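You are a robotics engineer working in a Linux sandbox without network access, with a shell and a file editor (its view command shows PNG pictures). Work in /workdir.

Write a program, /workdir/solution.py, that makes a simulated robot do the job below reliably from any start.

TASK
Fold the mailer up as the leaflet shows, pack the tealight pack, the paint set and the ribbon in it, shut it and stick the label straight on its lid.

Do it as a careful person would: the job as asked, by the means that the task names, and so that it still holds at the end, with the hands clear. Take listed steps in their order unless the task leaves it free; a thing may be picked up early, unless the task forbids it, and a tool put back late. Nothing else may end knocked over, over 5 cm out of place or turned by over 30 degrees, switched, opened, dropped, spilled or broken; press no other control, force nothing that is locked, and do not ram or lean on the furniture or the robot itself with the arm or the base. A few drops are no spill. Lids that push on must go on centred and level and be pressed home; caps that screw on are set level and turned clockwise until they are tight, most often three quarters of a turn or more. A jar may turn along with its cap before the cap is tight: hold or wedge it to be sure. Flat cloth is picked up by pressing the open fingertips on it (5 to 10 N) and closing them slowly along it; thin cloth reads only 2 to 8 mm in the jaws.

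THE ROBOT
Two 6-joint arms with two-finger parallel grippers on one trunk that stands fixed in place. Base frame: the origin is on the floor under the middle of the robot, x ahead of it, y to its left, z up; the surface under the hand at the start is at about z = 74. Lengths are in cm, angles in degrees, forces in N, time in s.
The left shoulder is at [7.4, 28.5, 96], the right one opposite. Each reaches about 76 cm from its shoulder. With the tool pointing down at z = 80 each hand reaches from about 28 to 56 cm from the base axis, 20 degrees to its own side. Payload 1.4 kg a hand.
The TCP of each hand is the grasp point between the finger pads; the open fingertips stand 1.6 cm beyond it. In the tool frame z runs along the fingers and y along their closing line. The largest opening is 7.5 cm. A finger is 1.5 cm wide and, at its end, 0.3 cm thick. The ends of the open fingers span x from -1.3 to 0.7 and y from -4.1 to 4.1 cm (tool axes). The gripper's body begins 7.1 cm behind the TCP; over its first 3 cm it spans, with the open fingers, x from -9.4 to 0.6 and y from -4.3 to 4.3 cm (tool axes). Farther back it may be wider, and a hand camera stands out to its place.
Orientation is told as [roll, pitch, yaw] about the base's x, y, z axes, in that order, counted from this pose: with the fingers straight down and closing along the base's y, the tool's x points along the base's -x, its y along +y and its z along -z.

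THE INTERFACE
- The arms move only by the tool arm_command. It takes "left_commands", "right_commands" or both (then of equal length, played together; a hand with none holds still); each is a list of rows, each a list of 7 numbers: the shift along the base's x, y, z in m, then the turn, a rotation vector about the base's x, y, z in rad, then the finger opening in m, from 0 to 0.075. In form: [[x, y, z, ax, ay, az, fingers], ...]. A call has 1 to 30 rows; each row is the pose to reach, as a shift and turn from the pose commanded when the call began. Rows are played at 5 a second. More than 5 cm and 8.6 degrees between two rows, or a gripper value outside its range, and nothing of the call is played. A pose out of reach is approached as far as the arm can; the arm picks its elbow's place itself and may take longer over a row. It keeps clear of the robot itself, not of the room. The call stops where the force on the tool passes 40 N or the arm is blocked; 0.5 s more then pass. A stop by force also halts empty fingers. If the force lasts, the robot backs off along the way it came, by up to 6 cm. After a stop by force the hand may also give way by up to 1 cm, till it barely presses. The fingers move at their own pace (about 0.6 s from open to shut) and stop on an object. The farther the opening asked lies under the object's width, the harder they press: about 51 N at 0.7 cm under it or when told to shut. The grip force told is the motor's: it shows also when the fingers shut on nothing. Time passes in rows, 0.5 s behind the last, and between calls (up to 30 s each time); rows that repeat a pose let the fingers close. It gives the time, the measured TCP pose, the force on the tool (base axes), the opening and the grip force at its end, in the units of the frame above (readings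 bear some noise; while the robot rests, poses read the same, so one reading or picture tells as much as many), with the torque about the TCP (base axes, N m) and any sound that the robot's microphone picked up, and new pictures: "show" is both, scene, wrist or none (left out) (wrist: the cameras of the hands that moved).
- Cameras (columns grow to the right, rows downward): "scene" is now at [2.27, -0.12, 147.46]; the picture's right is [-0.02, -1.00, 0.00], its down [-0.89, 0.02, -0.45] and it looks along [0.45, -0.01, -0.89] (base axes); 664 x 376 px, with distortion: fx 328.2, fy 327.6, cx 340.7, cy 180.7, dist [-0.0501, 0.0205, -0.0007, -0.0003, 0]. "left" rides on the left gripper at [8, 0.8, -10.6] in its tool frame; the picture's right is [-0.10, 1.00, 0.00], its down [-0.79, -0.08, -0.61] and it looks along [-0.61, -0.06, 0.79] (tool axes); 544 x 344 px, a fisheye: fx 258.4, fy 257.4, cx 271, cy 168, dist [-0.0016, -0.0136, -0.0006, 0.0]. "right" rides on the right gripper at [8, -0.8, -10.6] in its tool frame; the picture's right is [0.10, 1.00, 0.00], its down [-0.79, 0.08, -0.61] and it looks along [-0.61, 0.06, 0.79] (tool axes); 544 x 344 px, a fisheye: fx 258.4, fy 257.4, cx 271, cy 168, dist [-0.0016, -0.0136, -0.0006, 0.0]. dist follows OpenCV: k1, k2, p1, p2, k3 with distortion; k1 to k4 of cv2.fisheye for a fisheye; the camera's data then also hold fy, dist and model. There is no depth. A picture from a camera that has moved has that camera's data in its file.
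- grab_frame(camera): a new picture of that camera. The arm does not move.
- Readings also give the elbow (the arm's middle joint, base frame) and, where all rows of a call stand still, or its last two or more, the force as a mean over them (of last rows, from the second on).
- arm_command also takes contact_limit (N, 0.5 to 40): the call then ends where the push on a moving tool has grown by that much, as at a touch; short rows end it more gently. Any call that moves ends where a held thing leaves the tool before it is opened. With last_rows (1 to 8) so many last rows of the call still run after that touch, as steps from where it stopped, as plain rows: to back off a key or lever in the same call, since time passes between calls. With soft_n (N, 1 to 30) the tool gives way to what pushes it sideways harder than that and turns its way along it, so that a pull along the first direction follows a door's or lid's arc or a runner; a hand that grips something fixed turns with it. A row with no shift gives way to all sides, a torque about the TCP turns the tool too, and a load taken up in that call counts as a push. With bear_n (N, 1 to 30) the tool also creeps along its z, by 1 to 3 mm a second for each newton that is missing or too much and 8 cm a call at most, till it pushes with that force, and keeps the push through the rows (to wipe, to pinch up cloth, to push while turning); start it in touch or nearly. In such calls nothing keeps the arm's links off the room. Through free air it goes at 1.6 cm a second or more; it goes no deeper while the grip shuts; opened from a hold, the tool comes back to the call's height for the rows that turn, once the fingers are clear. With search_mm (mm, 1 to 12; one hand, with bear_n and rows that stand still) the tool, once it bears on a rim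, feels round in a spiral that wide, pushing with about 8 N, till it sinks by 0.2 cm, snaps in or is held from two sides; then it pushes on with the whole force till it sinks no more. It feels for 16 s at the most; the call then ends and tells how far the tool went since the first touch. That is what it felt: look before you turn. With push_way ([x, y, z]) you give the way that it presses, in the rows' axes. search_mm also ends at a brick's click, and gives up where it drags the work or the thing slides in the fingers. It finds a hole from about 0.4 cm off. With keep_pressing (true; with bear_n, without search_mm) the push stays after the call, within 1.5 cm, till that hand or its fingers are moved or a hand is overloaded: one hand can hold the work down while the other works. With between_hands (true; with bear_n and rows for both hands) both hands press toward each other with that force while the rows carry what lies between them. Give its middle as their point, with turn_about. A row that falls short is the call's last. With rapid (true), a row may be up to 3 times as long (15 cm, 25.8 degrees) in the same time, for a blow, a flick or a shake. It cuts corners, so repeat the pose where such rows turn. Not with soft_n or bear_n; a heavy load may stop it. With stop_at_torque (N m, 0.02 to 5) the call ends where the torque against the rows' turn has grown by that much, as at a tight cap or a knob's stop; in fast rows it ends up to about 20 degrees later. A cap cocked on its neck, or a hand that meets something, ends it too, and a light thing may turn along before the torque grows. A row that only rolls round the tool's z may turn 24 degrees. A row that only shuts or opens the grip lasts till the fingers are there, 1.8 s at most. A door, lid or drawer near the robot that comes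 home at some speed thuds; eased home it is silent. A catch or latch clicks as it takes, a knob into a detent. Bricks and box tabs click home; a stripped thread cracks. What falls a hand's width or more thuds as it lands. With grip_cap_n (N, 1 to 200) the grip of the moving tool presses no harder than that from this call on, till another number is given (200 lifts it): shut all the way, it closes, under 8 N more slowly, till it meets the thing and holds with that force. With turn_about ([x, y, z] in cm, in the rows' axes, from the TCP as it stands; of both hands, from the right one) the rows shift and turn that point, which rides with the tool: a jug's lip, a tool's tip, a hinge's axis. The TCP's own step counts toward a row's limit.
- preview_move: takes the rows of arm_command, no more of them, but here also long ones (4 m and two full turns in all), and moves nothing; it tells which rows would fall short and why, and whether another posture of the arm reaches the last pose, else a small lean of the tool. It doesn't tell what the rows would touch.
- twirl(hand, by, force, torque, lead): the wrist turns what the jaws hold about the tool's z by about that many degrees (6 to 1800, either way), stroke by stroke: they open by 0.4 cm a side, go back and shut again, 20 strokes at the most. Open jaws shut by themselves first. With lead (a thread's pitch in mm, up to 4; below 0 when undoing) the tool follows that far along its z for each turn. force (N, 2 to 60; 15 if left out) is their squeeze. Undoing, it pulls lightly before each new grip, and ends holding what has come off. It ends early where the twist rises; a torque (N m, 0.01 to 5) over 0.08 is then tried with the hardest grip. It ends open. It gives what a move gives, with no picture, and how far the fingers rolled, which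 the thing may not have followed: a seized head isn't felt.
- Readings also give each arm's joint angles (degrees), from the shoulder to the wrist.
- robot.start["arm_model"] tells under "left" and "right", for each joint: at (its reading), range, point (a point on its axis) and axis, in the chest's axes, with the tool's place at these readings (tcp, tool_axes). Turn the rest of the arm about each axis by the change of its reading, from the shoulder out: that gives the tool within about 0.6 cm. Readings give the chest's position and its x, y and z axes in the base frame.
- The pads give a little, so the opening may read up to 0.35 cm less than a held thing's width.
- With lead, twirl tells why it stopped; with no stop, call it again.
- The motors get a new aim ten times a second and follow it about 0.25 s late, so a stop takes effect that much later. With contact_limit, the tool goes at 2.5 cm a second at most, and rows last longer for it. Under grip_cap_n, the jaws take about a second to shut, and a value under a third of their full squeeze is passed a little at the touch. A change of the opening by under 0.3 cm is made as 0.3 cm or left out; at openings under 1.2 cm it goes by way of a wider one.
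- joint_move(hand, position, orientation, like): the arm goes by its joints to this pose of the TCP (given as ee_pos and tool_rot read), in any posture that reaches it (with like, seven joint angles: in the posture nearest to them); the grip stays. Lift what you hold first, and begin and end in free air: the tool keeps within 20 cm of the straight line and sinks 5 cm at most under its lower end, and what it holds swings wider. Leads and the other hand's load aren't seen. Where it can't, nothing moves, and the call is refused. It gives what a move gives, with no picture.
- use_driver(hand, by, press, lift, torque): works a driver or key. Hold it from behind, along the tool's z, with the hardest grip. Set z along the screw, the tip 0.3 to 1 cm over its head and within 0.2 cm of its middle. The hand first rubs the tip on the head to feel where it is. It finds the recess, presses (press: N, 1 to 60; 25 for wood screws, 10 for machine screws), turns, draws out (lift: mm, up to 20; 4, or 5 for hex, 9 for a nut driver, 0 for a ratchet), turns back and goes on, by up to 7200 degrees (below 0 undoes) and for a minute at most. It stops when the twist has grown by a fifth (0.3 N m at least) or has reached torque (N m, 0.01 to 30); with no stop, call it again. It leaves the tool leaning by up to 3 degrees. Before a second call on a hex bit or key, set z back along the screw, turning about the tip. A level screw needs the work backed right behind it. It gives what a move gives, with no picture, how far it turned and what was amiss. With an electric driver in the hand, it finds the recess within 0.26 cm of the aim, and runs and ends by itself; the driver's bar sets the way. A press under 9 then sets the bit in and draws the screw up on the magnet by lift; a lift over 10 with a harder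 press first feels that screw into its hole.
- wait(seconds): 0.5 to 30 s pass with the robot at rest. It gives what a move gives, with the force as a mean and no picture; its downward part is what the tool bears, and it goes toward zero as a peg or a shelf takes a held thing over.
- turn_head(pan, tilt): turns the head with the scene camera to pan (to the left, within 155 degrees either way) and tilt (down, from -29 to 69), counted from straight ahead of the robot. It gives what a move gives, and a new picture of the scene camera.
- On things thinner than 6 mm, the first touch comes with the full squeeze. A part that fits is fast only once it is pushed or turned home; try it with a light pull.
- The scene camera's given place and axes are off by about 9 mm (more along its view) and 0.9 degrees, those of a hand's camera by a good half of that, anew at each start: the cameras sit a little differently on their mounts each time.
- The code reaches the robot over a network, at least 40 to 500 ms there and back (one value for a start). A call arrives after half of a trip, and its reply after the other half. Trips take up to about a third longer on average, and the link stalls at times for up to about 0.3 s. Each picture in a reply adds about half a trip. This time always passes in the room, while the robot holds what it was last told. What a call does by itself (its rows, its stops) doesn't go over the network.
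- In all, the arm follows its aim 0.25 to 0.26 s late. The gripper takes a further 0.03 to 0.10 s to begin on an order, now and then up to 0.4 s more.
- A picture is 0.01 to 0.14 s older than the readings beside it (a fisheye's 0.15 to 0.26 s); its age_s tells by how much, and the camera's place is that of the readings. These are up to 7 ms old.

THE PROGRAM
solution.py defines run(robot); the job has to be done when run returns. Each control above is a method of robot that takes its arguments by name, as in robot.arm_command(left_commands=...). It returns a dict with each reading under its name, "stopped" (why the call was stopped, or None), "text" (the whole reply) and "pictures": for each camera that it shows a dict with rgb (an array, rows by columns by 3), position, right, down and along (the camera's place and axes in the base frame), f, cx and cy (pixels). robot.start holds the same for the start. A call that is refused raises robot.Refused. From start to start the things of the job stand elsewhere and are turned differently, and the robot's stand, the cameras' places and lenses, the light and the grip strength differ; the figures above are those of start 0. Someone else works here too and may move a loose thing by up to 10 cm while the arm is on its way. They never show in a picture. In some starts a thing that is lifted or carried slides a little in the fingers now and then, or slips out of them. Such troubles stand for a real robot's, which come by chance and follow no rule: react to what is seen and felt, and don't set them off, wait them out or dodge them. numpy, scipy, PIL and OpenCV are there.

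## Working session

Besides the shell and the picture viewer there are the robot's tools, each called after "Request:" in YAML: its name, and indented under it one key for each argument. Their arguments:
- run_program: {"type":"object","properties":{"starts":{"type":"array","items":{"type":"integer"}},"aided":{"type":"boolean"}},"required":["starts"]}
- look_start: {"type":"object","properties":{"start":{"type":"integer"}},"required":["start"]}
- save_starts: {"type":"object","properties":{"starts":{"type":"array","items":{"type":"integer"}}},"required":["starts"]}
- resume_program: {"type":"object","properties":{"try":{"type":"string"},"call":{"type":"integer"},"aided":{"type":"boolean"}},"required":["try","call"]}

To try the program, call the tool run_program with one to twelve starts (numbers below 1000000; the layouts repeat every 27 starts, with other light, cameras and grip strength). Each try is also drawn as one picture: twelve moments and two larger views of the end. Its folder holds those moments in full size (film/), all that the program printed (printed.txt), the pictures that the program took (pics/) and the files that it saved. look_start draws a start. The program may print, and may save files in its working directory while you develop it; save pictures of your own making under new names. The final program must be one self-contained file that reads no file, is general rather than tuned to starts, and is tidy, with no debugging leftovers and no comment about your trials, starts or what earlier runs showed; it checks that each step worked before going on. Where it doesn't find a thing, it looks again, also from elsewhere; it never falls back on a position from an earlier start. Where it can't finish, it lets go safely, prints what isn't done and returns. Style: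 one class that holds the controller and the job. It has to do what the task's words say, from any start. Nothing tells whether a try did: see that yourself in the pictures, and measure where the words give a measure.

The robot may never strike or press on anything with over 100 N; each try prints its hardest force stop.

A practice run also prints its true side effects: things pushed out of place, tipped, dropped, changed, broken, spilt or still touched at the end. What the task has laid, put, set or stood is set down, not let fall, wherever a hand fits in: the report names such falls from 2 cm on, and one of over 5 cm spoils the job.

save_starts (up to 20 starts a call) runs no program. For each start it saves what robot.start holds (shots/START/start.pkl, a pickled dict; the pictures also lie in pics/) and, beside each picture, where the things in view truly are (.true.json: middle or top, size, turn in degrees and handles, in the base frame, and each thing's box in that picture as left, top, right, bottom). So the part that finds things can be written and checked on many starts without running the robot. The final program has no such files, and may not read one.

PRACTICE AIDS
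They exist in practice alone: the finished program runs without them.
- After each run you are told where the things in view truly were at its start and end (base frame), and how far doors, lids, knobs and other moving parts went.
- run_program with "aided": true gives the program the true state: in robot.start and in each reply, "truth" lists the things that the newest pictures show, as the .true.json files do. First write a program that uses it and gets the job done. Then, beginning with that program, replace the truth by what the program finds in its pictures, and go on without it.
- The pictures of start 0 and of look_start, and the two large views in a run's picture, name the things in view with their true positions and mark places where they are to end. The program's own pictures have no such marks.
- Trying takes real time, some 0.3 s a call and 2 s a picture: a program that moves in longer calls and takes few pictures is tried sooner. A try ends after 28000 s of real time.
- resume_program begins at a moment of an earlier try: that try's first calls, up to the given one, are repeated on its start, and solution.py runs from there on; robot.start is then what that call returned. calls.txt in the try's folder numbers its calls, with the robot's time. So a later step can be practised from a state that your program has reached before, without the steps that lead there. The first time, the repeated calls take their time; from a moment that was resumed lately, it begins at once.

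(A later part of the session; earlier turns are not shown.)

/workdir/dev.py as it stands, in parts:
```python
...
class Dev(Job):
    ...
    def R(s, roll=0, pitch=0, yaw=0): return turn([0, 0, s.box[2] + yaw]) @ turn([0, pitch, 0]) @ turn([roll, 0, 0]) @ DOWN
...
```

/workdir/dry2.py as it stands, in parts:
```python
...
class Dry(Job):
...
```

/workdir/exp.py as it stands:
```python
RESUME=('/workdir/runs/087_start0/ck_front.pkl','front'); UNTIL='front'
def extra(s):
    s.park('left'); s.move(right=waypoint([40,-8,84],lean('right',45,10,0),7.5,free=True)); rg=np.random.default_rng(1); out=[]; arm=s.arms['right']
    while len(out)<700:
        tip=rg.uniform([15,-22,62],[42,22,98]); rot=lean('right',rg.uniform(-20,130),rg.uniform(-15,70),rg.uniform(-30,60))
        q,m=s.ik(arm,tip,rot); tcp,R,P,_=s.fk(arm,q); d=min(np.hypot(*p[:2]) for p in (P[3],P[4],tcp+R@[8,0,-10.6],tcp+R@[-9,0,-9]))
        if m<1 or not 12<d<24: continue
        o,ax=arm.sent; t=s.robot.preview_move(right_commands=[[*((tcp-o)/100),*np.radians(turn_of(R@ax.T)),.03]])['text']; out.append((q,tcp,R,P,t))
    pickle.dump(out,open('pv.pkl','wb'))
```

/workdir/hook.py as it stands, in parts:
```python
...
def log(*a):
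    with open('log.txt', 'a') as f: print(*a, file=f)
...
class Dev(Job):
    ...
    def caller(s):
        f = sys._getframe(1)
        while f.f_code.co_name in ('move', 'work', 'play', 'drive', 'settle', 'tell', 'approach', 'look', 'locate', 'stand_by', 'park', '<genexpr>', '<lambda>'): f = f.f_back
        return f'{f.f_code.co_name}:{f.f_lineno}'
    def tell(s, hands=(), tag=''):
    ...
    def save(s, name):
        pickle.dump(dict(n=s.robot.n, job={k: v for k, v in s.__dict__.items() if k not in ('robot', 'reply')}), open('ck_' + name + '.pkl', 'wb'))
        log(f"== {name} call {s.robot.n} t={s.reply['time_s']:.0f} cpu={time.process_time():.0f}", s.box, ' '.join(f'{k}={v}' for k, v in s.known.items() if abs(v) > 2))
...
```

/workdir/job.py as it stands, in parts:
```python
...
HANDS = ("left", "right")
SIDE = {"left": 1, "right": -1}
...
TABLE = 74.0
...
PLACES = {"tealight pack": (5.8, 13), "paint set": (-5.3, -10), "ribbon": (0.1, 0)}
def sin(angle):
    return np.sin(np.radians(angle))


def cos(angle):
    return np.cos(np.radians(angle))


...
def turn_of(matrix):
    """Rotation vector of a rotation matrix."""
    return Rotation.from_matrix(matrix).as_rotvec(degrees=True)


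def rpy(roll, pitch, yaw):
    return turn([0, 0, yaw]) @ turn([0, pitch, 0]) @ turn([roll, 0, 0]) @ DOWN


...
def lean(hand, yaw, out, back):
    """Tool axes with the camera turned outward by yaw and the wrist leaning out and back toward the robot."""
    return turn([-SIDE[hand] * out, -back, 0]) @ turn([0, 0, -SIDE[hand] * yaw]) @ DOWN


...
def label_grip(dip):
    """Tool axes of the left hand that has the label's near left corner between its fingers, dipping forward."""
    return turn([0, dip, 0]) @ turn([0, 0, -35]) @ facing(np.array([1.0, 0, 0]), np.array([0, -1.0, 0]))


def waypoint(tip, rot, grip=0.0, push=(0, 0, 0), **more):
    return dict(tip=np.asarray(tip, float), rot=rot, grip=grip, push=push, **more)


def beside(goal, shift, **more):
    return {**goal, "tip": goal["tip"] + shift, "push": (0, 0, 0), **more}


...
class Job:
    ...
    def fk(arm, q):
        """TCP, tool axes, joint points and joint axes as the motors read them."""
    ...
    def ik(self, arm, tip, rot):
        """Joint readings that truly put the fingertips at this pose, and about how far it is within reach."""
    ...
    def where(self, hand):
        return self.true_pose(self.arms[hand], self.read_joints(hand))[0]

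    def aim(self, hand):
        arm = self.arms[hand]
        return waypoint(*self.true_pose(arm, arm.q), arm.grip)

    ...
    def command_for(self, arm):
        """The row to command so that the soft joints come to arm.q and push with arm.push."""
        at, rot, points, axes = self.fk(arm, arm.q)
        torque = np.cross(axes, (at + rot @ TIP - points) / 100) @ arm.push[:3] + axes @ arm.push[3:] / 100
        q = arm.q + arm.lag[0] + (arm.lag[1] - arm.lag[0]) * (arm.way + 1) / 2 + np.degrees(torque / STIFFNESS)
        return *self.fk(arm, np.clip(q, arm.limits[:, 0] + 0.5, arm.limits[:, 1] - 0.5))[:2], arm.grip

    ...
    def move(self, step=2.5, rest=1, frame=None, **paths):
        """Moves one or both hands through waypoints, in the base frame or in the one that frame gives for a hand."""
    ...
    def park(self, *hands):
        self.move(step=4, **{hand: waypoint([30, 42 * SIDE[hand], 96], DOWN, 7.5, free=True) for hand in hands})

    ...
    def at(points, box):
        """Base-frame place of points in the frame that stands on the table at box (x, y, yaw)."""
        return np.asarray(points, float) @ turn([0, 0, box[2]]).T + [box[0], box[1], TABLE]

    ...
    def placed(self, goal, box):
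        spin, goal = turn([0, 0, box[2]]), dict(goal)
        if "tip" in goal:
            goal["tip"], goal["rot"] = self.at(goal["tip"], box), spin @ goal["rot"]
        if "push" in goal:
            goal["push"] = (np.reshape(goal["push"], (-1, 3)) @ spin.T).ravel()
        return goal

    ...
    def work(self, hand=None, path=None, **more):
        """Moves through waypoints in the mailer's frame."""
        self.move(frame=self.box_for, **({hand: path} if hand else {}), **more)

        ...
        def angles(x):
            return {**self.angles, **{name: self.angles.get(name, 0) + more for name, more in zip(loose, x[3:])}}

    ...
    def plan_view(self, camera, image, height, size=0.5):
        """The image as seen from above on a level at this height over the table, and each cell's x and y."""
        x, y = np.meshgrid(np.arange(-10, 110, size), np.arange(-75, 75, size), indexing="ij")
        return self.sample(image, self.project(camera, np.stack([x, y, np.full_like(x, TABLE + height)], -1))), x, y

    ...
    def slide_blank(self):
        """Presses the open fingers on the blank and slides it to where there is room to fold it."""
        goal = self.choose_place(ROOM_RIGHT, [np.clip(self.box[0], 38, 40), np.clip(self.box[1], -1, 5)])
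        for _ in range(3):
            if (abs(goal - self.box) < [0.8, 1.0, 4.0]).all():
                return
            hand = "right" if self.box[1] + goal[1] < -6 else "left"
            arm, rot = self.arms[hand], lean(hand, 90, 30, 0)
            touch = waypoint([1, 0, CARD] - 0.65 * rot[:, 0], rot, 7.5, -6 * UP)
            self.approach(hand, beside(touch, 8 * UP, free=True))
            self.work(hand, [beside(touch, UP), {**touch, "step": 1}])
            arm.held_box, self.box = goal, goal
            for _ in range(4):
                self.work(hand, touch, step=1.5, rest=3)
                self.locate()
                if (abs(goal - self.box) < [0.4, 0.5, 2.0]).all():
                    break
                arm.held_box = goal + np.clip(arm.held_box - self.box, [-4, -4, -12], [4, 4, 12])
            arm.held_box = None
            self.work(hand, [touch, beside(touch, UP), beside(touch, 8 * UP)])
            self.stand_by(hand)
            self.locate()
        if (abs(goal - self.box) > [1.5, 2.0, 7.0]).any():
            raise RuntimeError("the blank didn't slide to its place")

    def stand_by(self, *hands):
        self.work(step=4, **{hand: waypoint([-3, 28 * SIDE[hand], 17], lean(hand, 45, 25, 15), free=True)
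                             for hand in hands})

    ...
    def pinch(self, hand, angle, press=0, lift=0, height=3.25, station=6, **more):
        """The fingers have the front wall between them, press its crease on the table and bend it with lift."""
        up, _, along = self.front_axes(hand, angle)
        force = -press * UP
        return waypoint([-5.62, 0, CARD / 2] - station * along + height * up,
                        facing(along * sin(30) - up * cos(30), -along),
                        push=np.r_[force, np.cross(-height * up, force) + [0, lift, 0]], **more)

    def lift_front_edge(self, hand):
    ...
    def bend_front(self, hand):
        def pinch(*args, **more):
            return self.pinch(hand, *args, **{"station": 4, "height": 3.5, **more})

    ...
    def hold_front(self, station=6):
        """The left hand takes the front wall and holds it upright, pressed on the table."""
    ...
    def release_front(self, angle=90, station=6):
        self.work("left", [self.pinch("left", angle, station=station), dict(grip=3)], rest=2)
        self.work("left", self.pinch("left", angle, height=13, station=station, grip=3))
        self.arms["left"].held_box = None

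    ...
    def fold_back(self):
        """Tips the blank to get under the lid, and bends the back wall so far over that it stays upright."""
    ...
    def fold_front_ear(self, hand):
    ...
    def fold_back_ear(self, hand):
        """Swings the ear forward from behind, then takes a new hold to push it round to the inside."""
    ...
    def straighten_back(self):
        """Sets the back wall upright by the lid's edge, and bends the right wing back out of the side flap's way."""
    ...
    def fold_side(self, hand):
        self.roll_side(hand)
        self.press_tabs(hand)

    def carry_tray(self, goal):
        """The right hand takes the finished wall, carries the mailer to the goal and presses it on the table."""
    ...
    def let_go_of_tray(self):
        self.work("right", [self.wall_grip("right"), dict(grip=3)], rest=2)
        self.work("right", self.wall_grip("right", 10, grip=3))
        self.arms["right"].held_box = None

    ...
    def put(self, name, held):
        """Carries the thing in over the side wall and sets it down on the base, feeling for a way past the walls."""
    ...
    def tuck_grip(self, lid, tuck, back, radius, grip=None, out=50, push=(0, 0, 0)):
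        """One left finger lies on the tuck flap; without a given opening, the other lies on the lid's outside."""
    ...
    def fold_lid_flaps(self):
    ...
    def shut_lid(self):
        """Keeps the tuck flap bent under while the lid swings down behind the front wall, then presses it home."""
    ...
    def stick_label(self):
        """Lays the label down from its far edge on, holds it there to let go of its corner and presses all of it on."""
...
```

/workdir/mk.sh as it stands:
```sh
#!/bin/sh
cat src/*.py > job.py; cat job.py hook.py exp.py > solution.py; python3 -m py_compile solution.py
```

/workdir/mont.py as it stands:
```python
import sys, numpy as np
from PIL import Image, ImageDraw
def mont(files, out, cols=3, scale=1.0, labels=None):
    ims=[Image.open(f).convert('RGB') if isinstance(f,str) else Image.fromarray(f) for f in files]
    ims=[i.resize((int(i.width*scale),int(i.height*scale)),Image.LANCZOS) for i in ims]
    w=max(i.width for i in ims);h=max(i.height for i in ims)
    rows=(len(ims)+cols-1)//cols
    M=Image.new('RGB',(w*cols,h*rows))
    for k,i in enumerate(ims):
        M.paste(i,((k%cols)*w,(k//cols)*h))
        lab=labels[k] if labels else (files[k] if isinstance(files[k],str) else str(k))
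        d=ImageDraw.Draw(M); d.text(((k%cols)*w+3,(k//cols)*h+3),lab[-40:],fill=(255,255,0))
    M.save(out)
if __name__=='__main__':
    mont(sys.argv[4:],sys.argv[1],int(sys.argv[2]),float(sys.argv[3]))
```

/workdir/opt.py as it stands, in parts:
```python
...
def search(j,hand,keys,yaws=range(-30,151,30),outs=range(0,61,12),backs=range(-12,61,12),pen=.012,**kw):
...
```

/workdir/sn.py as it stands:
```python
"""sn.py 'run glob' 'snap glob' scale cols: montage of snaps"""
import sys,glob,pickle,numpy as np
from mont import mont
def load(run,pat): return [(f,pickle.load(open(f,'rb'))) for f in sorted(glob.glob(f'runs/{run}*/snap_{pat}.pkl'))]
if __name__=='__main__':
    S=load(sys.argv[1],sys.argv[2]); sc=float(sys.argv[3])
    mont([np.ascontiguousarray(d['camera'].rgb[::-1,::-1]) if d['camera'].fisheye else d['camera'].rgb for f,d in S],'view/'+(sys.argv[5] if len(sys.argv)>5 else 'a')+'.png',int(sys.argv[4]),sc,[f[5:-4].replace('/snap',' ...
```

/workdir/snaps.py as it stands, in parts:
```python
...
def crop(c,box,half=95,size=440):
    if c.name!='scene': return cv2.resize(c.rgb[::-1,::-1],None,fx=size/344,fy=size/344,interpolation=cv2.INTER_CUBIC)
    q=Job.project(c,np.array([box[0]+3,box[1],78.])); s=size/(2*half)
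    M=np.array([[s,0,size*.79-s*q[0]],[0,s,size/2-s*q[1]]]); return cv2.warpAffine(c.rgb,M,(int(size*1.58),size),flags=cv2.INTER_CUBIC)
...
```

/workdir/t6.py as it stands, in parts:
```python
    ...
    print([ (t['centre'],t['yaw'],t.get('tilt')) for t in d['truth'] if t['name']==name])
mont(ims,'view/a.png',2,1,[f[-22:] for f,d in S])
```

Request:
resume_program:
  try: "087_start0"
  call: 54

```text
start 0: the program ran to its end; ended at 450 s after 702 calls; force stops 0; side effects: none; picture: runs/089_start0/film.png
truly, at the start (base frame, cm): mailer middle [35.5, 4.3, 74.1], turned -86.0 degrees; tealight pack middle [34.2, -44.4, 75.9], turned -28.0 degrees; mailer inside top [35.9, 4.3, 74.3], turned -86.0 degrees; paint set middle [38.8, -36.7, 75.9], turned -35.0 degrees; ribbon middle [43.3, -28.9, 75.8], turned -31.0 degrees; label middle [44.5, 41.0, 81.5], turned -90.0 degrees; mailer front wall middle [26.8, 3.7, 74.1], turned to 0.0 degrees (shut 90.0, open 0.0); mailer left front ear middle [26.1, 15.7, 74.1], turned to -0.0 degrees (shut 90.0, open 0.0); mailer right front ear middle [27.7, -8.3, 74.1], turned to -0.0 degrees (shut 90.0, open 0.0); mailer right inner wall middle [36.8, -15.6, 74.1], turned to 0.0 degrees (shut 90.0, open 0.0); mailer right wall top middle [36.6, -12.2, 74.1], turned to 0.0 degrees (shut 90.0, open 0.0); mailer left outer wall middle [34.6, 17.2, 74.1], turned to -0.0 degrees (shut 90.0, open 0.0); mailer right outer wall middle [36.4, -8.7, 74.1], turned to -0.0 degrees (shut 90.0, open 0.0); mailer back wall middle [44.3, 4.9, 74.1], turned to -0.0 degrees (shut 90.0, open 0.0); mailer left wall top middle [34.4, 20.7, 74.1], turned to 0.0 degrees (shut 90.0, open 0.0); project board middle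 [38.8, -36.7, 74.4], turned -31.0 degrees
truly, at the end (base frame, cm): mailer middle [38.4, 3.6, 74.2], turned -88.0 degrees; tealight pack middle [34.2, -44.4, 75.9], turned -28.0 degrees; mailer inside top [38.8, 3.6, 74.3], turned -88.0 degrees; paint set middle [38.8, -36.7, 75.9], turned -35.0 degrees; ribbon middle [43.3, -28.9, 75.8], turned -31.0 degrees; label middle [44.5, 41.0, 81.5], turned -90.0 degrees; mailer right outer wall middle [38.8, -9.4, 74.2], turned to 0.0 degrees (shut 90.0, open 0.0); mailer right wall top middle [39.0, -12.9, 74.2], turned to -0.0 degrees (shut 90.0, open 0.0); mailer right back ear middle [47.5, -8.1, 74.2], turned to 0.0 degrees (shut 90.0, open 0.0); mailer right inner wall middle [39.1, -16.3, 74.2], turned to -0.0 degrees (shut 90.0, open 0.0); mailer right front ear middle [30.1, -8.7, 74.2], turned to 0.0 degrees (shut 90.0, open 0.0); mailer back wall middle [47.2, 3.9, 74.2], turned to -0.0 degrees (shut 90.0, open 0.0); mailer front wall middle [29.6, 3.3, 74.2], turned to 0.0 degrees (shut 90.0, open 0.0); mailer right lid wing middle [56.2, -6.8, 74.2], turned to 0.0 degrees (shut 90.0, open 0.0); mailer lid middle [55.8, 4.2, 74.1], turned to 0.0 degrees (shut 90.0, open 0.0); mailer left outer wall middle [38.0, 16.6, 74.2], turned to 0.0 degrees (shut 90.0, open 0.0)
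truly, parts that move: mailer front wall turns from 90 (shut) to 0 (open) degrees: 0 at the start, 0 to 0 on the way, 0 at the end; mailer left front ear turns from 90 (shut) to 0 (open) degrees: -0 at the start, -0 to -0 on the way, 0 at the end; mailer right front ear turns from 90 (shut) to 0 (open) degrees: -0 at the start, -0 to -0 on the way, 0 at the end; mailer right inner wall turns from 90 (shut) to 0 (open) degrees: 0 at the start, 0 to 0 on the way, -0 at the end; mailer right wall top turns from 90 (shut) to 0 (open) degrees: 0 at the start, 0 to 0 on the way, -0 at the end; mailer left outer wall turns from 90 (shut) to 0 (open) degrees: -0 at the start, -0 to -0 on the way, 0 at the end; mailer right outer wall turns from 90 (shut) to 0 (open) degrees: -0 at the start, -0 to -0 on the way, 0 at the end; mailer back wall turns from 90 (shut) to 0 (open) degrees: -0 at the start, -0 to -0 on the way, -0 at the end
```

```bash
cd /workdir; cat > pvfit.py <<'E'
import pickle,re,numpy as np,collections,glob
D=pickle.load(open(glob.glob('runs/089*/pv.pkl')[0],'rb'))
print(collections.Counter(re.sub(r'[-\d.]+','#',d[4])[:130] for d in D).most_common(6))
ok=np.array(['body' not in d[4] for d in D])
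names=['elbow','midfore','j3','j4','mot','cam','rack','tcp']
PT=np.array([[P[2],(P[2]+P[3])/2,P[3],P[4],t+R@[-4.4,0,-12],t+R@[8,-.8,-10.6],t+R@[-9,0,-9],t] for q,t,R,P,_ in D])
import matplotlib; matplotlib.use('Agg'); import matplotlib.pyplot as plt
fig,ax=plt.subplots(2,4,figsize=(16,8))
for a,i in zip(ax.T,(2,3,5,6)):
    a[0].scatter(PT[:,i,1],PT[:,i,0],c=np.where(ok,'g','r'),s=8); a[0].set_title(names[i]); a[1].scatter(np.hypot(PT[:,i,0],PT[:,i,1]),PT[:,i,2],c=np.where(ok,'g','r'),s=8)
plt.tight_layout(); plt.savefig('view/a.png',dpi=80)
E
python3 pvfit.py
```

```text
[('every row is in reach', 432), ("right hand would fall short: row # (row #: the arm would meet the robot's body; short by # cm and # degrees; no clear posture reac", 258), ("right hand would fall short: row # (row #: the arm would meet the robot's body; short by # cm and # degrees; another posture of th", 8), ('right hand would fall short: row # (row #: the arm would meet the other arm; short by # cm and # degrees; no clear posture reaches', 2)]Traceback (most recent call last):
  File "/workdir/pvfit.py", line 7, in <module>
    import matplotlib; matplotlib.use('Agg'); import matplotlib.pyplot as plt
    ^^^^^^^^^^^^^^^^^
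ModuleNotFoundError: No module named 'matplotlib'
```

```bash
cd /workdir; cat > pvfit.py <<'E'
import pickle,re,numpy as np,collections,glob
from scipy.optimize import minimize
D=pickle.load(open(glob.glob('runs/089*/pv.pkl')[0],'rb'))
D=[d for d in D if 'other arm' not in d[4] and 'another posture' not in d[4]]
ok=np.array(['body' not in d[4] for d in D]); sh=np.array([0 if o else float(re.search(r'short by ([\d.]+)',d[4]).group(1)) for d,o in zip(D,ok)])
names=['elbow','midfore','j3','j4','mot','cam','rack','tcp']
PT=np.array([[P[2],(P[2]+P[3])/2,P[3],P[4],t+R@[-4.4,0,-12],t+R@[8,-.8,-10.6],t+R@[-9,0,-9],t] for q,t,R,P,_ in D])
for i,n in enumerate(names):
    print(n)
    for y0,y1 in((-30,-20),(-20,-15),(-15,-10),(-10,-5),(-5,15)):
        print('  y',y0,y1,[ (lambda m:'%.1f'%PT[m,i,0].min() if m.any() else '-')(ok&(PT[:,i,1]>y0)&(PT[:,i,1]<=y1)&(PT[:,i,2]>z0)&(PT[:,i,2]<=z0+10)) for z0 in range(60,120,10)]) if i in(2,3,5,6) else None
def clr(x,idx):
    dy=np.maximum(abs(PT[:,idx,1])-x[0],0); dx=np.maximum(PT[:,idx,0]-x[1],0)
    return (np.hypot(dx,dy)-x[2:]).min(1)
for idx in([2,3],[2,3,5],[2,3,5,6],[2,3,4,5,6,7]):
    f=lambda x:np.logaddexp(0,-2*np.where(ok,1,-1)*clr(x,idx)).sum()
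    r=min((minimize(f,np.r_[a,b,[c]*len(idx)],method='Powell') for a,b,c in((5,5,10),(0,0,16),(10,8,7))),key=lambda r:r.fun); c=clr(r.x,idx)
    print(idx,r.x.round(1),round(r.fun),'wrong',((c>0)!=ok).sum(),'worst bad',np.sort(c[~ok])[::-1][:8].round(1),'worst ok',np.sort(c[ok])[:3].round(1))
E
python3 pvfit.py
```

```text
elbow
midfore
j3
  y -30 -20 ['-', '-', '-', '-', '6.9', '7.8']
  y -20 -15 ['-', '21.4', '20.2', '13.7', '7.5', '12.4']
  y -15 -10 ['-', '25.2', '20.5', '15.2', '8.8', '10.1']
  y -10 -5 ['-', '20.7', '22.1', '16.1', '11.7', '11.2']
  y -5 15 ['-', '21.8', '21.1', '17.4', '9.5', '12.0']
j4
  y -30 -20 ['-', '-', '-', '23.6', '7.5', '18.6']
  y -20 -15 ['-', '27.2', '21.0', '16.1', '9.9', '14.5']
  y -15 -10 ['-', '25.2', '27.7', '12.9', '8.4', '10.9']
  y -10 -5 ['28.3', '29.8', '17.0', '12.9', '9.9', '16.8']
  y -5 15 ['22.5', '20.9', '18.8', '11.8', '11.3', '13.2']
mot
cam
  y -30 -20 ['24.3', '20.3', '11.7', '5.8', '5.9', '18.3']
  y -20 -15 ['-', '15.6', '12.6', '9.3', '9.1', '-']
  y -15 -10 ['-', '15.3', '6.2', '5.6', '10.5', '-']
  y -10 -5 ['21.7', '20.4', '9.9', '10.5', '10.2', '-']
  y -5 15 ['14.8', '13.7', '9.8', '3.8', '12.3', '-']
rack
  y -30 -20 ['-', '-', '-', '25.5', '16.4', '-']
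  y -20 -15 ['-', '-', '-', '24.9', '14.9', '-']
  y -15 -10 ['-', '18.0', '27.5', '14.6', '16.4', '20.6']
  y -10 -5 ['30.8', '28.4', '23.5', '14.8', '10.8', '-']
  y -5 15 ['28.5', '17.9', '18.0', '15.4', '11.6', '26.2']
tcp
[2, 3] [52.  27.6 -9.  -0.1] 430 wrong 258 worst bad [3.3 2.4 1.8 1.6 1.2 0.7 0.3 0.1] worst ok [0.1 0.1 0.1]
[2, 3, 5] [57.6 20.7 -0.3  0.1 -0.7] 414 wrong 222 worst bad [4.  3.8 3.8 2.8 2.4 2.2 2.1 0.9] worst ok [-0.1 -0.1 -0.1]
[2, 3, 5, 6] [ 1.614e+02  2.040e+01 -1.000e-01 -1.470e+01 -7.000e-01  3.000e-01] 386 wrong 217 worst bad [3.2 2.  1.4 1.  1.  0.7 0.7 0.7] worst ok [-0.3 -0.3 -0.3]
[2, 3, 4, 5, 6, 7] [20.9 19.3 -0.  -1.3 -3.2 -0.8  0.2  0.4] 353 wrong 195 worst bad [2.2 1.4 1.4 1.1 1.  0.9 0.8 0.8] worst ok [-0.4 -0.4 -0.4]
```

```bash
cd /workdir; cat >> pvfit.py <<'E'
print('---')
from scipy.optimize import differential_evolution
PT=np.array([[P[2],(P[2]+P[3])/2,P[3],P[4],t+R@[-4.4,0,-12],t+R@[8,-.8,-10.6],t+R@[-9,0,-9],t,t+R@[0,0,-16.6]] for q,t,R,P,_ in D])
def clr(x,idx):
    d=np.stack([PT[:,idx,0]-x[0],PT[:,idx,2]-x[1],abs(PT[:,idx,1])-x[2]]); s=np.linalg.norm(np.maximum(d,0),axis=0)+np.minimum(d.max(0),0)
    return (s-x[3:]).min(1)
for idx in([2,3],[2,3,5],[2,3,5,7],[2,3,4,5,6,7,8]):
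    f=lambda x:np.logaddexp(0,-2*np.where(ok,1,-1)*clr(x,idx)).sum()
    r=differential_evolution(f,[(0,20),(70,110),(0,50)]+[(-5,12)]*len(idx),seed=0,maxiter=250); c=clr(r.x,idx)
    print(idx,r.x.round(1),round(r.fun),'wrong',((c>0)!=ok).sum(),'worst bad',np.sort(c[~ok])[::-1][:8].round(1),'worst ok',np.sort(c[ok])[:3].round(1))
E
python3 pvfit.py | sed -n '/---/,$p'
```

```text
---
[2, 3] [20.  97.1 49.7  0.9  2.6] 582 wrong 110 worst bad [10.2  8.3  7.8  7.4  6.8  6.5  6.5  6.2] worst ok [-8.1 -5.6 -5.5]
[2, 3, 5] [19.9 95.2 34.9  0.5  2.5 -5. ] 493 wrong 117 worst bad [9.9 9.9 5.9 5.8 5.5 5.5 5.  4.8] worst ok [-6.2 -5.4 -5. ]
[2, 3, 5, 7] [10.8 82.6 31.8 10.3 10.4  6.3  9.5] 235 wrong 79 worst bad [4.8 3.9 3.2 3.2 2.9 2.8 2.3 2.3] worst ok [-3.5 -3.4 -3.4]
[2, 3, 4, 5, 6, 7, 8] [13.2 84.5 29.3  7.8  4.5  8.6  3.7  5.8  6.3 -0.3] 198 wrong 66 worst bad [3.6 3.3 2.9 2.3 2.2 2.2 2.1 1.6] worst ok [-3.3 -3.2 -2.7]
```

```bash
cd /workdir; python3 -c "
from PIL import Image; im=Image.open('runs/087_start0/film.png'); print(im.size); w,h=im.size; im.crop((0,h*5//10,w,h)).resize((w*3//4,(h-h*5//10)*3//4)).save('view/a.png')"; ls runs/087_start0/film | head -20
```

```text
(1280, 1000)
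00_0s.png
01_14s.png
02_27s.png
03_46s.png
04_71s.png
05_93s.png
06_99s.png
07_109s.png
08_118s.png
09_134s.png
10_150s.png
11_161s.png
```

View /workdir/runs/087_start0/film/11_161s.png

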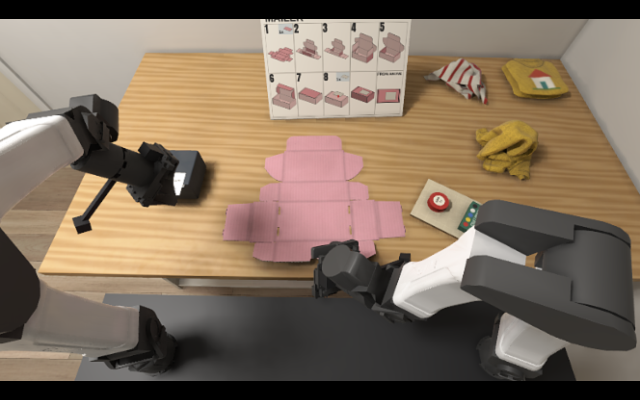

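```bash
cd /workdir; sed -i '/^for i,n in enumerate(names)/,$d' pvfit.py; cat >> pvfit.py <<'E'
from scipy.optimize import differential_evolution
L=lambda a,b,n:[a+(b-a)*k for k in np.linspace(0,1,n)]
G={'fore':lambda t,R,P:L((P[2]+P[3])/2,P[3],4),'wr':lambda t,R,P:L(P[3],P[4],3),'hand':lambda t,R,P:L(P[4],t+R@[-4.4,0,-9],3),'cam':lambda t,R,P:L(t+R@[2,0,-12],t+R@[8,-.8,-10.6],3),'rack':lambda t,R,P:L(t+R@[-4,0,-9],t+R@[-8,0,-9],2),'fing':lambda t,R,P:L(t+R@[0,0,-8],t,3)}
PT={k:np.array([g(t,R,P) for q,t,R,P,_ in D]) for k,g in G.items()}
def clr(x,idx):
    out=[]
    for k,r in zip(idx,x[3:]):
        p=PT[k]; d=np.stack([p[...,0]-x[0],abs(p[...,2]-x[1])-x[2]]); out.append((np.linalg.norm(np.maximum(d,0),axis=0)+np.minimum(d.max(0),0)).min(1)-r)
    return np.min(out,0)
for idx in(['fore','wr','hand','cam'],list(G)):
    f=lambda x:np.logaddexp(0,-2*np.where(ok,1,-1)*clr(x,idx)).sum()
    r=differential_evolution(f,[(5,20),(70,95),(0,15)]+[(-3,9)]*len(idx),seed=0,maxiter=200); c=clr(r.x,idx)
    print(idx,r.x.round(1),round(r.fun),'wrong',((c>0)!=ok).sum(),'worst bad',np.sort(c[~ok])[::-1][:12].round(1),'worst ok',np.sort(c[ok])[:5].round(1))
for i in np.argsort(-np.where(ok,-9,c))[:6]: print(c[i].round(1),sh[i],D[i][0].round(),{k:PT[k][i,-1].round().tolist() for k in G})
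E
python3 pvfit.py | tail -n +2
```

```text
['fore', 'wr', 'hand', 'cam', 'rack', 'fing'] [13.7 82.3  1.   5.9  7.2  2.3  4.6  9.   6.1] 146 wrong 49 worst bad [4.9 4.6 3.5 1.6 1.6 1.5 1.3 1.3 1.2 1.  0.9 0.9] worst ok [-3.6 -2.2 -2.1 -1.8 -1.8]
4.9 8.0 [104. -53. 153.  67. 144.  32.] {'fore': [5.0, -24.0, 113.0], 'wr': [4.0, -22.0, 106.0], 'hand': [10.0, -20.0, 102.0], 'cam': [8.0, -31.0, 96.0], 'rack': [10.0, -17.0, 104.0], 'fing': [16.0, -21.0, 94.0]}
4.6 4.2 [ 90. -23. 139.  64. 129.  15.] {'fore': [6.0, -14.0, 115.0], 'wr': [6.0, -14.0, 107.0], 'hand': [11.0, -14.0, 102.0], 'cam': [8.0, -26.0, 101.0], 'rack': [11.0, -10.0, 102.0], 'fing': [15.0, -18.0, 94.0]}
3.5 0.6 [ 46. -32. 139.  57.  78. -15.] {'fore': [15.0, -21.0, 117.0], 'wr': [17.0, -19.0, 110.0], 'hand': [17.0, -16.0, 103.0], 'cam': [12.0, -28.0, 100.0], 'rack': [19.0, -13.0, 104.0], 'fing': [15.0, -17.0, 93.0]}
1.6 0.6 [ 64.  62.  64.  53.  64. -14.] {'fore': [27.0, 14.0, 99.0], 'wr': [27.0, 14.0, 92.0], 'hand': [24.0, 16.0, 85.0], 'cam': [23.0, 3.0, 84.0], 'rack': [25.0, 19.0, 85.0], 'fing': [20.0, 13.0, 76.0]}
1.6 3.0 [ 93. -13. 145.  50. 136.  11.] {'fore': [5.0, -12.0, 110.0], 'wr': [5.0, -12.0, 102.0], 'hand': [11.0, -12.0, 97.0], 'cam': [9.0, -25.0, 98.0], 'rack': [11.0, -9.0, 97.0], 'fing': [17.0, -17.0, 90.0]}
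1.5 1.1 [ 65. -11. 148.  23. 100. -43.] {'fore': [14.0, -14.0, 108.0], 'wr': [15.0, -11.0, 101.0], 'hand': [17.0, -9.0, 94.0], 'cam': [21.0, -21.0, 94.0], 'rack': [16.0, -6.0, 95.0], 'fing': [21.0, -12.0, 85.0]}
```

```bash
cd /workdir; cat > exp_pv.py <<'E'
class Prev(Job):
    def __init__(s,real,box):
        s.__dict__.update(pickle.loads(pickle.dumps({k:v for k,v in real.__dict__.items() if k!='robot'}))); s.robot=real.robot; s.home={h:real.arms[h].sent for h in HANDS}
        s.box=np.array(box,float); s.w=.3; s.bad={}; s.angles={}
    def play(s,rows,**k):
        f=sys._getframe(1)
        while f.f_code.co_name in('move','work','drive','approach','stand_by','park','go'): f=f.f_back
        n=len(next(iter(rows.values()))); rows={h:rows.get(h) or [s.command_for(s.arms[h])]*n for h in HANDS}
        idx=sorted(set(np.linspace(0,n-1,min(n,12)).round().astype(int)))
        cmd={h+'_commands':[[*((p[i][0]-s.home[h][0])/100),*np.radians(turn_of(p[i][1]@s.home[h][1].T)),min(max(p[i][2],0),7.5)/100] for i in idx] for h,p in rows.items()}
        try: t=s.robot.preview_move(**cmd)['text']
        except s.robot.Refused as e: t='short refused '+str(e)[:60]
        if 'short' in t:
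            t=re.sub(r"would fall short|the arm would meet|; (no clear|another).*| degrees| hand|short by ",'',t).replace('\n',' / ').replace("the robot's body",'BODY').replace('the other arm','ARM')
            s.bad[f'{f.f_code.co_name}:{f.f_lineno}']=f'{len(idx)}r '+t[:95]
    def locate(s,*a): return 0
    def settle(s,h): pass
    def width(s,h): return s.w
    def where(s,h): return s.aim(h)['tip']
    def choose_place(s,*a): s.park(*HANDS); return s.box
    def label_slip(s): s.move(left=waypoint([42, 10, TABLE + 22], label_grip(100), free=True)); return np.zeros(3)
    def peel_label(s): return s.label_slip()
    def find_thing(s,*a): return SimpleNamespace(centre=s.at([0,0,6],s.box),yaw=s.box[2])
    def look(s,*a): pass
    def holds(s,n): return True
    def fold_tuck(s):
        s.work('left',[beside(s.tuck_grip(6,-35,0,4.2,4),[0,13,0],free=True),s.tuck_grip(6,-35,0,4.2,4),*(s.tuck_grip(6,a,b,3.7,4.5,push=-6*np.array([cos(a),0,sin(a)])) for a,b in((10,15),(40,25),(70,12),(100,-5)))]); return True
    clicks=property(lambda s:2,lambda s,v:None)
def ph(j,n):
    j.stand_by(*HANDS)
    if n in('left','right'): j.lift_front_edge(n); j.bend_front(n)
    if n==0: j.angles['front']=62; j.hold_front(); j.fold_front_ear('right'); j.fold_back(); j.fold_back_ear('right'); j.straighten_back(); j.fold_side('right'); j.release_front()
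    if n==1: j.w=.8; j.carry_tray(j.box); j.fold_front_ear('left'); j.fold_back_ear('left'); j.fold_side('left'); j.stand_by('left'); j.let_go_of_tray()
    if n==2:
        for name in PLACES: j.put(name,SimpleNamespace(centre=rpy(0,-34,0).T@[.4,0,.5],rot=rpy(0,-34,0).T,back=34))
        j.stand_by(*HANDS); j.angles['front']=90; j.fold_lid_flaps(); j.shut_lid(); j.stick_label()
def sweep(s,cases):
    s.move(**{h:waypoint([42,26*SIDE[h],90],lean(h,45,15,10),3,free=True) for h in HANDS})
    for n,box in cases:
        j=Prev(s,box)
        try: ph(j,n)
        except RuntimeError as e: j.bad['ERR']=str(e)
        log('##',n,box,'ok' if not j.bad else '')
        for k,v in j.bad.items(): log('   ',k,v)
E
cat exp_pv.py > exp.py; cat >> exp.py <<'E'
RESUME=('/workdir/runs/087_start0/ck_front.pkl','front'); UNTIL='front'
def extra(s): sweep(s,[(h,[x,y,0]) for h,y in(('left',0),('right',7)) for x in (36,38,41)]+[(0,[36,7,0]),(0,[38,0,0]),(0,[38,7,0]),(1,[36,-8,0]),(1,[38,2,0]),(2,[38,-3,0]),(2,[41,-3,0])])
E
./mk.sh
```

```text
(no output)
```

Request:
resume_program:
  try: "087_start0"
  call: 54

```text
start 0: the program ran to its end; ended at 304 s after 387 calls; force stops 0; side effects: none; picture: runs/090_start0/film.png
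truly, at the start (base frame, cm): mailer middle [35.5, 4.3, 74.1], turned -86.0 degrees; tealight pack middle [34.2, -44.4, 75.9], turned -28.0 degrees; mailer inside top [35.9, 4.3, 74.3], turned -86.0 degrees; paint set middle [38.8, -36.7, 75.9], turned -35.0 degrees; ribbon middle [43.3, -28.9, 75.8], turned -31.0 degrees; label middle [44.5, 41.0, 81.5], turned -90.0 degrees; mailer front wall middle [26.8, 3.7, 74.1], turned to 0.0 degrees (shut 90.0, open 0.0); mailer left front ear middle [26.1, 15.7, 74.1], turned to -0.0 degrees (shut 90.0, open 0.0); mailer right front ear middle [27.7, -8.3, 74.1], turned to -0.0 degrees (shut 90.0, open 0.0); mailer right inner wall middle [36.8, -15.6, 74.1], turned to 0.0 degrees (shut 90.0, open 0.0); mailer right wall top middle [36.6, -12.2, 74.1], turned to 0.0 degrees (shut 90.0, open 0.0); mailer left outer wall middle [34.6, 17.2, 74.1], turned to -0.0 degrees (shut 90.0, open 0.0); mailer right outer wall middle [36.4, -8.7, 74.1], turned to -0.0 degrees (shut 90.0, open 0.0); mailer back wall middle [44.3, 4.9, 74.1], turned to -0.0 degrees (shut 90.0, open 0.0); mailer left wall top middle [34.4, 20.7, 74.1], turned to 0.0 degrees (shut 90.0, open 0.0); project board middle [38.8, -36.7, 74.4], turned -31.0 degrees
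truly, at the end (base frame, cm): mailer middle [38.4, 3.6, 74.2], turned -88.0 degrees; tealight pack middle [34.2, -44.4, 75.9], turned -28.0 degrees; mailer inside top [38.8, 3.6, 74.3], turned -88.0 degrees; paint set middle [38.8, -36.7, 75.9], turned -35.0 degrees; ribbon middle [43.3, -28.9, 75.8], turned -31.0 degrees; label middle [44.5, 41.0, 81.5], turned -90.0 degrees; mailer left inner wall middle [37.7, 23.5, 74.2], turned to -0.0 degrees (shut 90.0, open 0.0); mailer left wall top middle [37.8, 20.1, 74.2], turned to -0.0 degrees (shut 90.0, open 0.0); project board middle [38.8, -36.7, 74.4], turned -31.0 degrees; mailer right inner wall middle [39.1, -16.3, 74.2], turned to -0.0 degrees (shut 90.0, open 0.0); mailer left outer wall middle [38.0, 16.6, 74.2], turned to 0.0 degrees (shut 90.0, open 0.0); mailer left back ear middle [46.7, 15.9, 74.2], turned to 0.0 degrees (shut 90.0, open 0.0); label feeder middle [49.5, 41.0, 77.7], turned -90.0 degrees; mailer right wall top middle [39.0, -12.9, 74.2], turned to -0.0 degrees (shut 90.0, open 0.0); mailer left front ear middle [29.3, 15.3, 74.2], turned to 0.0 degrees (shut 90.0, open 0.0); mailer right outer wall middle [38.8, -9.4, 74.2], turned to 0.0 degrees (shut 90.0, open 0.0)
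truly, parts that move: mailer front wall turns from 90 (shut) to 0 (open) degrees: 0 at the start, 0 to 0 on the way, 0 at the end; mailer left front ear turns from 90 (shut) to 0 (open) degrees: -0 at the start, -0 to -0 on the way, 0 at the end; mailer right front ear turns from 90 (shut) to 0 (open) degrees: -0 at the start, -0 to -0 on the way, -0 at the end; mailer right inner wall turns from 90 (shut) to 0 (open) degrees: 0 at the start, 0 to 0 on the way, -0 at the end; mailer right wall top turns from 90 (shut) to 0 (open) degrees: 0 at the start, 0 to 0 on the way, -0 at the end; mailer left outer wall turns from 90 (shut) to 0 (open) degrees: -0 at the start, -0 to -0 on the way, 0 at the end; mailer right outer wall turns from 90 (shut) to 0 (open) degrees: -0 at the start, -0 to -0 on the way, 0 at the end; mailer back wall turns from 90 (shut) to 0 (open) degrees: -0 at the start, -0 to -0 on the way, -0 at the end
```

```bash
cd /workdir; cut -c1-140 runs/090*/log.txt
```

```text
== front call 54 t=118 cpu=1 [38.09  3.94  2.78] 
[55] sweep:1530   |  L[4.8,21.9,15.7]F[-1,1,-1]g3.0/0 R[2.2,-30.1,15.9]F[1,0,0]g3.0/0
## left [36, 0, 0] 
    bend_front:871 12r left : row 8, 9, 10, 11, 12 (row 8:  BODY; 0.8 cm and 4.0
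    bend_front:873 10r left : row 1, 2, 3, 4, 5, 6, 7, 8, 9, 10 (row 1:  BODY; 2.0 cm and 5.0
    bend_front:876 12r left : row 1, 2 (row 1:  BODY; 2.0 cm and 4.0
## left [38, 0, 0] 
    bend_front:871 12r left : row 9, 10, 11, 12 (row 9:  BODY; 1.0 cm and 3.0
    bend_front:873 10r left : row 2, 3, 4, 5, 6, 7, 8, 9, 10 (row 2:  BODY; 0.3 cm and 1.0
## left [41, 0, 0] ok
## right [36, 7, 0] 
    bend_front:871 12r right : row 8, 9, 10, 11, 12 (row 8:  BODY; 0.5 cm and 3.0
    bend_front:873 10r right : row 1, 2, 3, 4, 5, 6, 7, 8, 9, 10 (row 1:  BODY; 1.5 cm and 3.0
    bend_front:876 12r right : row 1 (row 1:  BODY; 0.7 cm and 1.0
## right [38, 7, 0] 
    bend_front:871 12r right : row 9, 10 (row 9:  BODY; 1.1 cm and 4.0
    bend_front:873 10r right : row 5, 6, 7, 8, 9, 10 (row 5:  BODY; 0.8 cm and 2.0
## right [41, 7, 0] ok
## 0 [36, 7, 0] 
    hold_front:895 11r left : row 4 (row 4:  BODY; 0.7 cm and 1.0
    fold_back:943 9r left : row 7, 8, 9 (row 7:  BODY; 0.4 cm and 4.0
    fold_back:946 5r left : row 1, 2, 3, 4, 5 (row 1:  BODY; 1.6 cm and 3.0
    fold_back:950 12r left : row 1, 2, 3, 4, 5, 6, 7, 8, 9, 10, 11, 12 (row 1:  BODY; 1.6 cm and 3.0
    fold_back:951 12r left : row 1, 2, 3, 4, 5, 6 (row 1:  BODY; 1.6 cm and 3.0
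    roll_side:1028 12r right : row 11, 12 (row 11:  BODY; 2.1 cm and 0.0
## 0 [38, 0, 0] ok
## 0 [38, 7, 0] 
    fold_back:951 12r left : row 4 (row 4:  BODY; 0.4 cm and 1.0
## 1 [36, -8, 0] 
    roll_side:1028 12r left : row 11, 12 (row 11:  BODY; 2.0 cm and 0.0
## 1 [38, 2, 0] ok
## 2 [38, -3, 0] ok
## 2 [41, -3, 0] ok
```

```bash
cd /workdir; python3 - <<'E'
from dry2 import *
from sn import load
from mont import mont
import json
ims=[];T=[]
j=Dry([40,0,0])
def cam(st):
    shot=st['pictures']['scene']; axes=Rotation.from_matrix(np.array([shot["right"], shot["down"], shot["along"]]).T).as_matrix()
    return SimpleNamespace(rgb=shot["rgb"], position=np.array(shot["position"]), axes=axes, dist=shot["dist"],fisheye=False, focal=np.array([shot["f"], shot["fy"]]),centre=np.array([shot["cx"], shot["cy"]]))
f,d=load('087_start14','*choose*')[0]
for tag,c in [('14run',d['camera'])]+[(str(n),cam(pickle.load(open(f'shots/{n}/start.pkl','rb')))) for n in (22,24,25,7,10)]:
    im=np.stack([j.plan_view(c,c.rgb[...,k],0,.25)[0] for k in range(3)],-1).astype(np.uint8)
    for x in range(20,90,10): im[(x+10)*4,::4]=255
    for y in range(-60,61,10): im[::4,(y+75)*4]=255
    ims.append(np.ascontiguousarray(im[90:400,40:560][::-1,::-1])); T.append(tag)
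mont(ims,'view/a.png',3,1,T)
E
```

```text
(no output)
```

View /workdir/view/a.png

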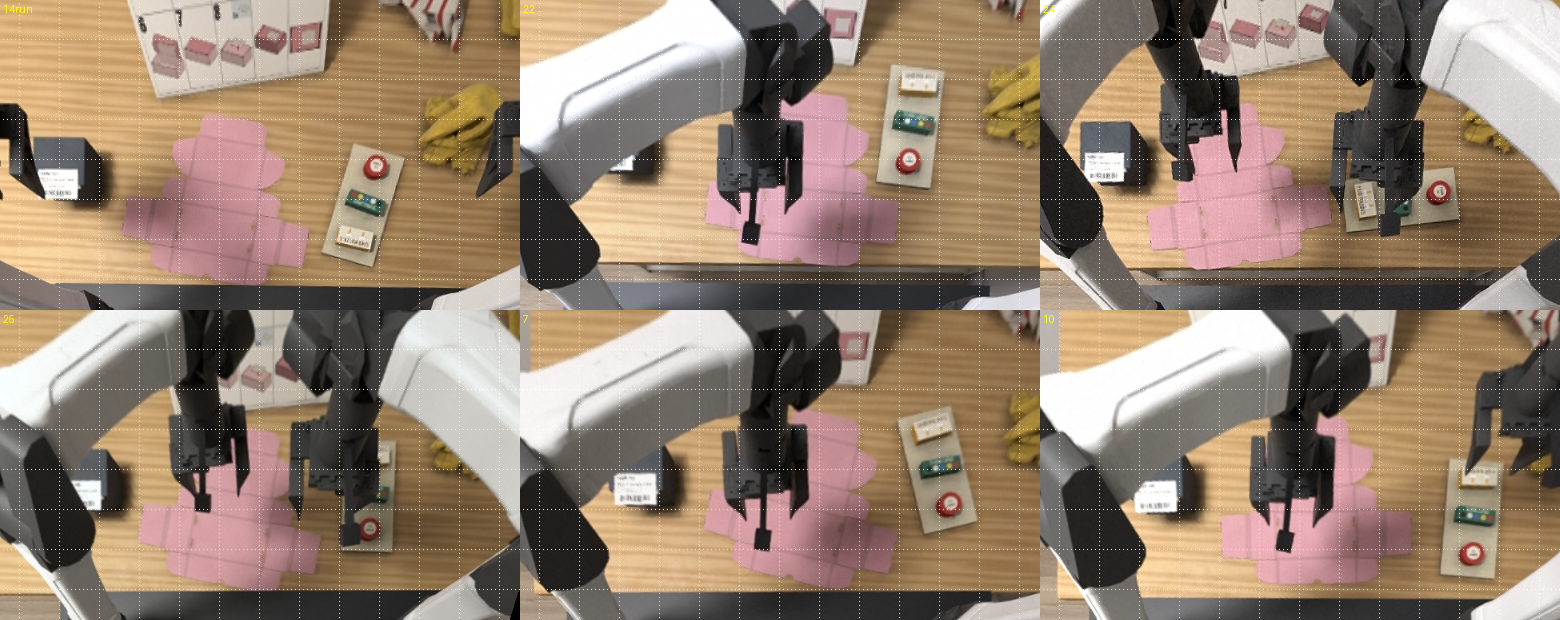

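```bash
cd /workdir; cat > t9.py <<'E'
from dry2 import *
import json
def best(box):
    out=[]
    for h in HANDS:
        j=Dry(box); j.stand_by(*HANDS); j.M={}; j.w=6; j.lift_front_edge(h); j.w=.3; j.bend_front(h)
        g=j.placed(j.pinch(h,45,station=4,height=7.5),j.box); q=j.ik(j.arms[h],g['tip'],g['rot'])[0]; P=j.fk(j.arms[h],q)[2]
        out.append('%s %4.1f/%4.1f x%4.1f'%(h[0],j.M['lift_front_edge:'+h[0]][0],j.M['bend_front:'+h[0]][0],min(P[3][0],P[4][0])))
    return ' | '.join(out)
if __name__=='__main__':
  print('ref38',best([38,0,0]),'ref41',best([41,0,0]))
  R=[]
  for n in range(27):
    T=[]
    for c in('scene','left','right'):
        t=json.load(open(f'shots/{n}/pics/000_{c}.true.json')); T+=t if isinstance(t,list) else t.get('things',t)
    m=[a for a in T if a['name']=='mailer'][0]; R.append(((m['yaw']+270)%360-180,n,m['centre'][:2]))
  for yaw,n,(x,y) in sorted(R): print('%2d %4.1f %5.1f %3d'%(n,x,y,yaw),best([x-.3,y,yaw]))
E
python3 t9.py
```

```text
ref38 l  3.9/ 3.5 x12.3 | r  3.9/ 3.5 x12.3 ref41 l  2.1/ 4.1 x14.6 | r  2.1/ 4.1 x14.6
 6 35.7   2.1 -27 l -1.1/-0.6 x14.1 | r 11.0/ 9.8 x 9.8
20 42.3  -8.4 -22 l -5.9/-3.7 x19.8 | r  7.8/ 5.2 x14.5
 3 40.9 -13.1 -19 l -5.6/-4.3 x18.4 | r  6.3/ 1.5 x12.6
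21 42.9  12.0 -18 l -2.7/-0.2 x18.4 | r  2.7/ 5.4 x16.0
23 38.7   3.9 -17 l -0.6/-0.3 x14.1 | r 10.0/10.4 x12.1
 7 33.3  -5.3 -14 l  2.3/ 2.9 x10.6 | r  7.3/ 3.5 x 7.5
25 32.3   7.5 -11 l  3.8/-5.0 x 7.9 | r 10.7/10.5 x 6.9
14 32.1  11.3 -10 l  3.8/-17.1 x 6.6 | r  9.7/11.2 x 6.8
18 32.9   9.2  -9 l  3.9/-7.1 x 7.7 | r 10.1/11.1 x 7.6
12 43.9  -8.3  -8 l -3.9/-1.3 x18.5 | r  2.6/ 2.2 x15.3
22 35.7  -5.8  -6 l  3.3/ 5.1 x11.3 | r  6.5/ 1.5 x 9.5
 1 35.9  -2.0  -2 l  4.7/ 3.9 x10.8 | r  5.7/ 2.6 x10.2
 4 34.2   2.3   1 l  6.3/ 2.1 x 9.0 | r  6.0/ 4.2 x 9.4
10 34.2  -3.4   1 l  6.7/ 5.4 x 9.3 | r  5.6/ 0.9 x 9.1
11 38.8   7.5   1 l  3.5/-0.2 x11.6 | r  2.7/ 5.7 x13.3
 8 32.1  -5.1   2 l  8.2/ 6.6 x 7.5 | r  6.1/-0.3 x 7.6
 0 35.5   4.3   4 l  6.3/ 1.8 x 9.6 | r  4.2/ 4.7 x10.8
 5 42.6  -3.6   4 l  2.3/ 5.4 x15.7 | r  0.1/ 2.1 x15.6
17 44.5  -2.9   6 l  1.6/ 4.5 x17.1 | r -2.2/ 1.9 x17.5
24 36.1  16.5   8 l  4.8/-8.4 x 8.0 | r -1.5/ 0.7 x12.5
16 33.9  -1.7  12 l 10.5/ 7.2 x 8.2 | r  3.0/-0.5 x10.0
19 32.4 -11.7  19 l 11.3/10.0 x 6.7 | r  2.3/-5.9 x 7.9
15 45.8  -2.8  21 l  5.3/ 7.8 x18.2 | r -7.3/-4.5 x21.9
26 45.2  -8.2  23 l  4.0/ 6.7 x18.0 | r -7.5/-5.4 x22.2
 9 40.0   1.7  24 l 10.7/ 9.0 x13.2 | r -5.2/-1.6 x17.6
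 2 42.1 -15.1  26 l  3.5/ 6.3 x15.7 | r -3.2/-4.1 x22.6
13 46.1  -4.3  28 l  6.2/ 8.9 x19.0 | r -7.9/-5.4 x24.9
```

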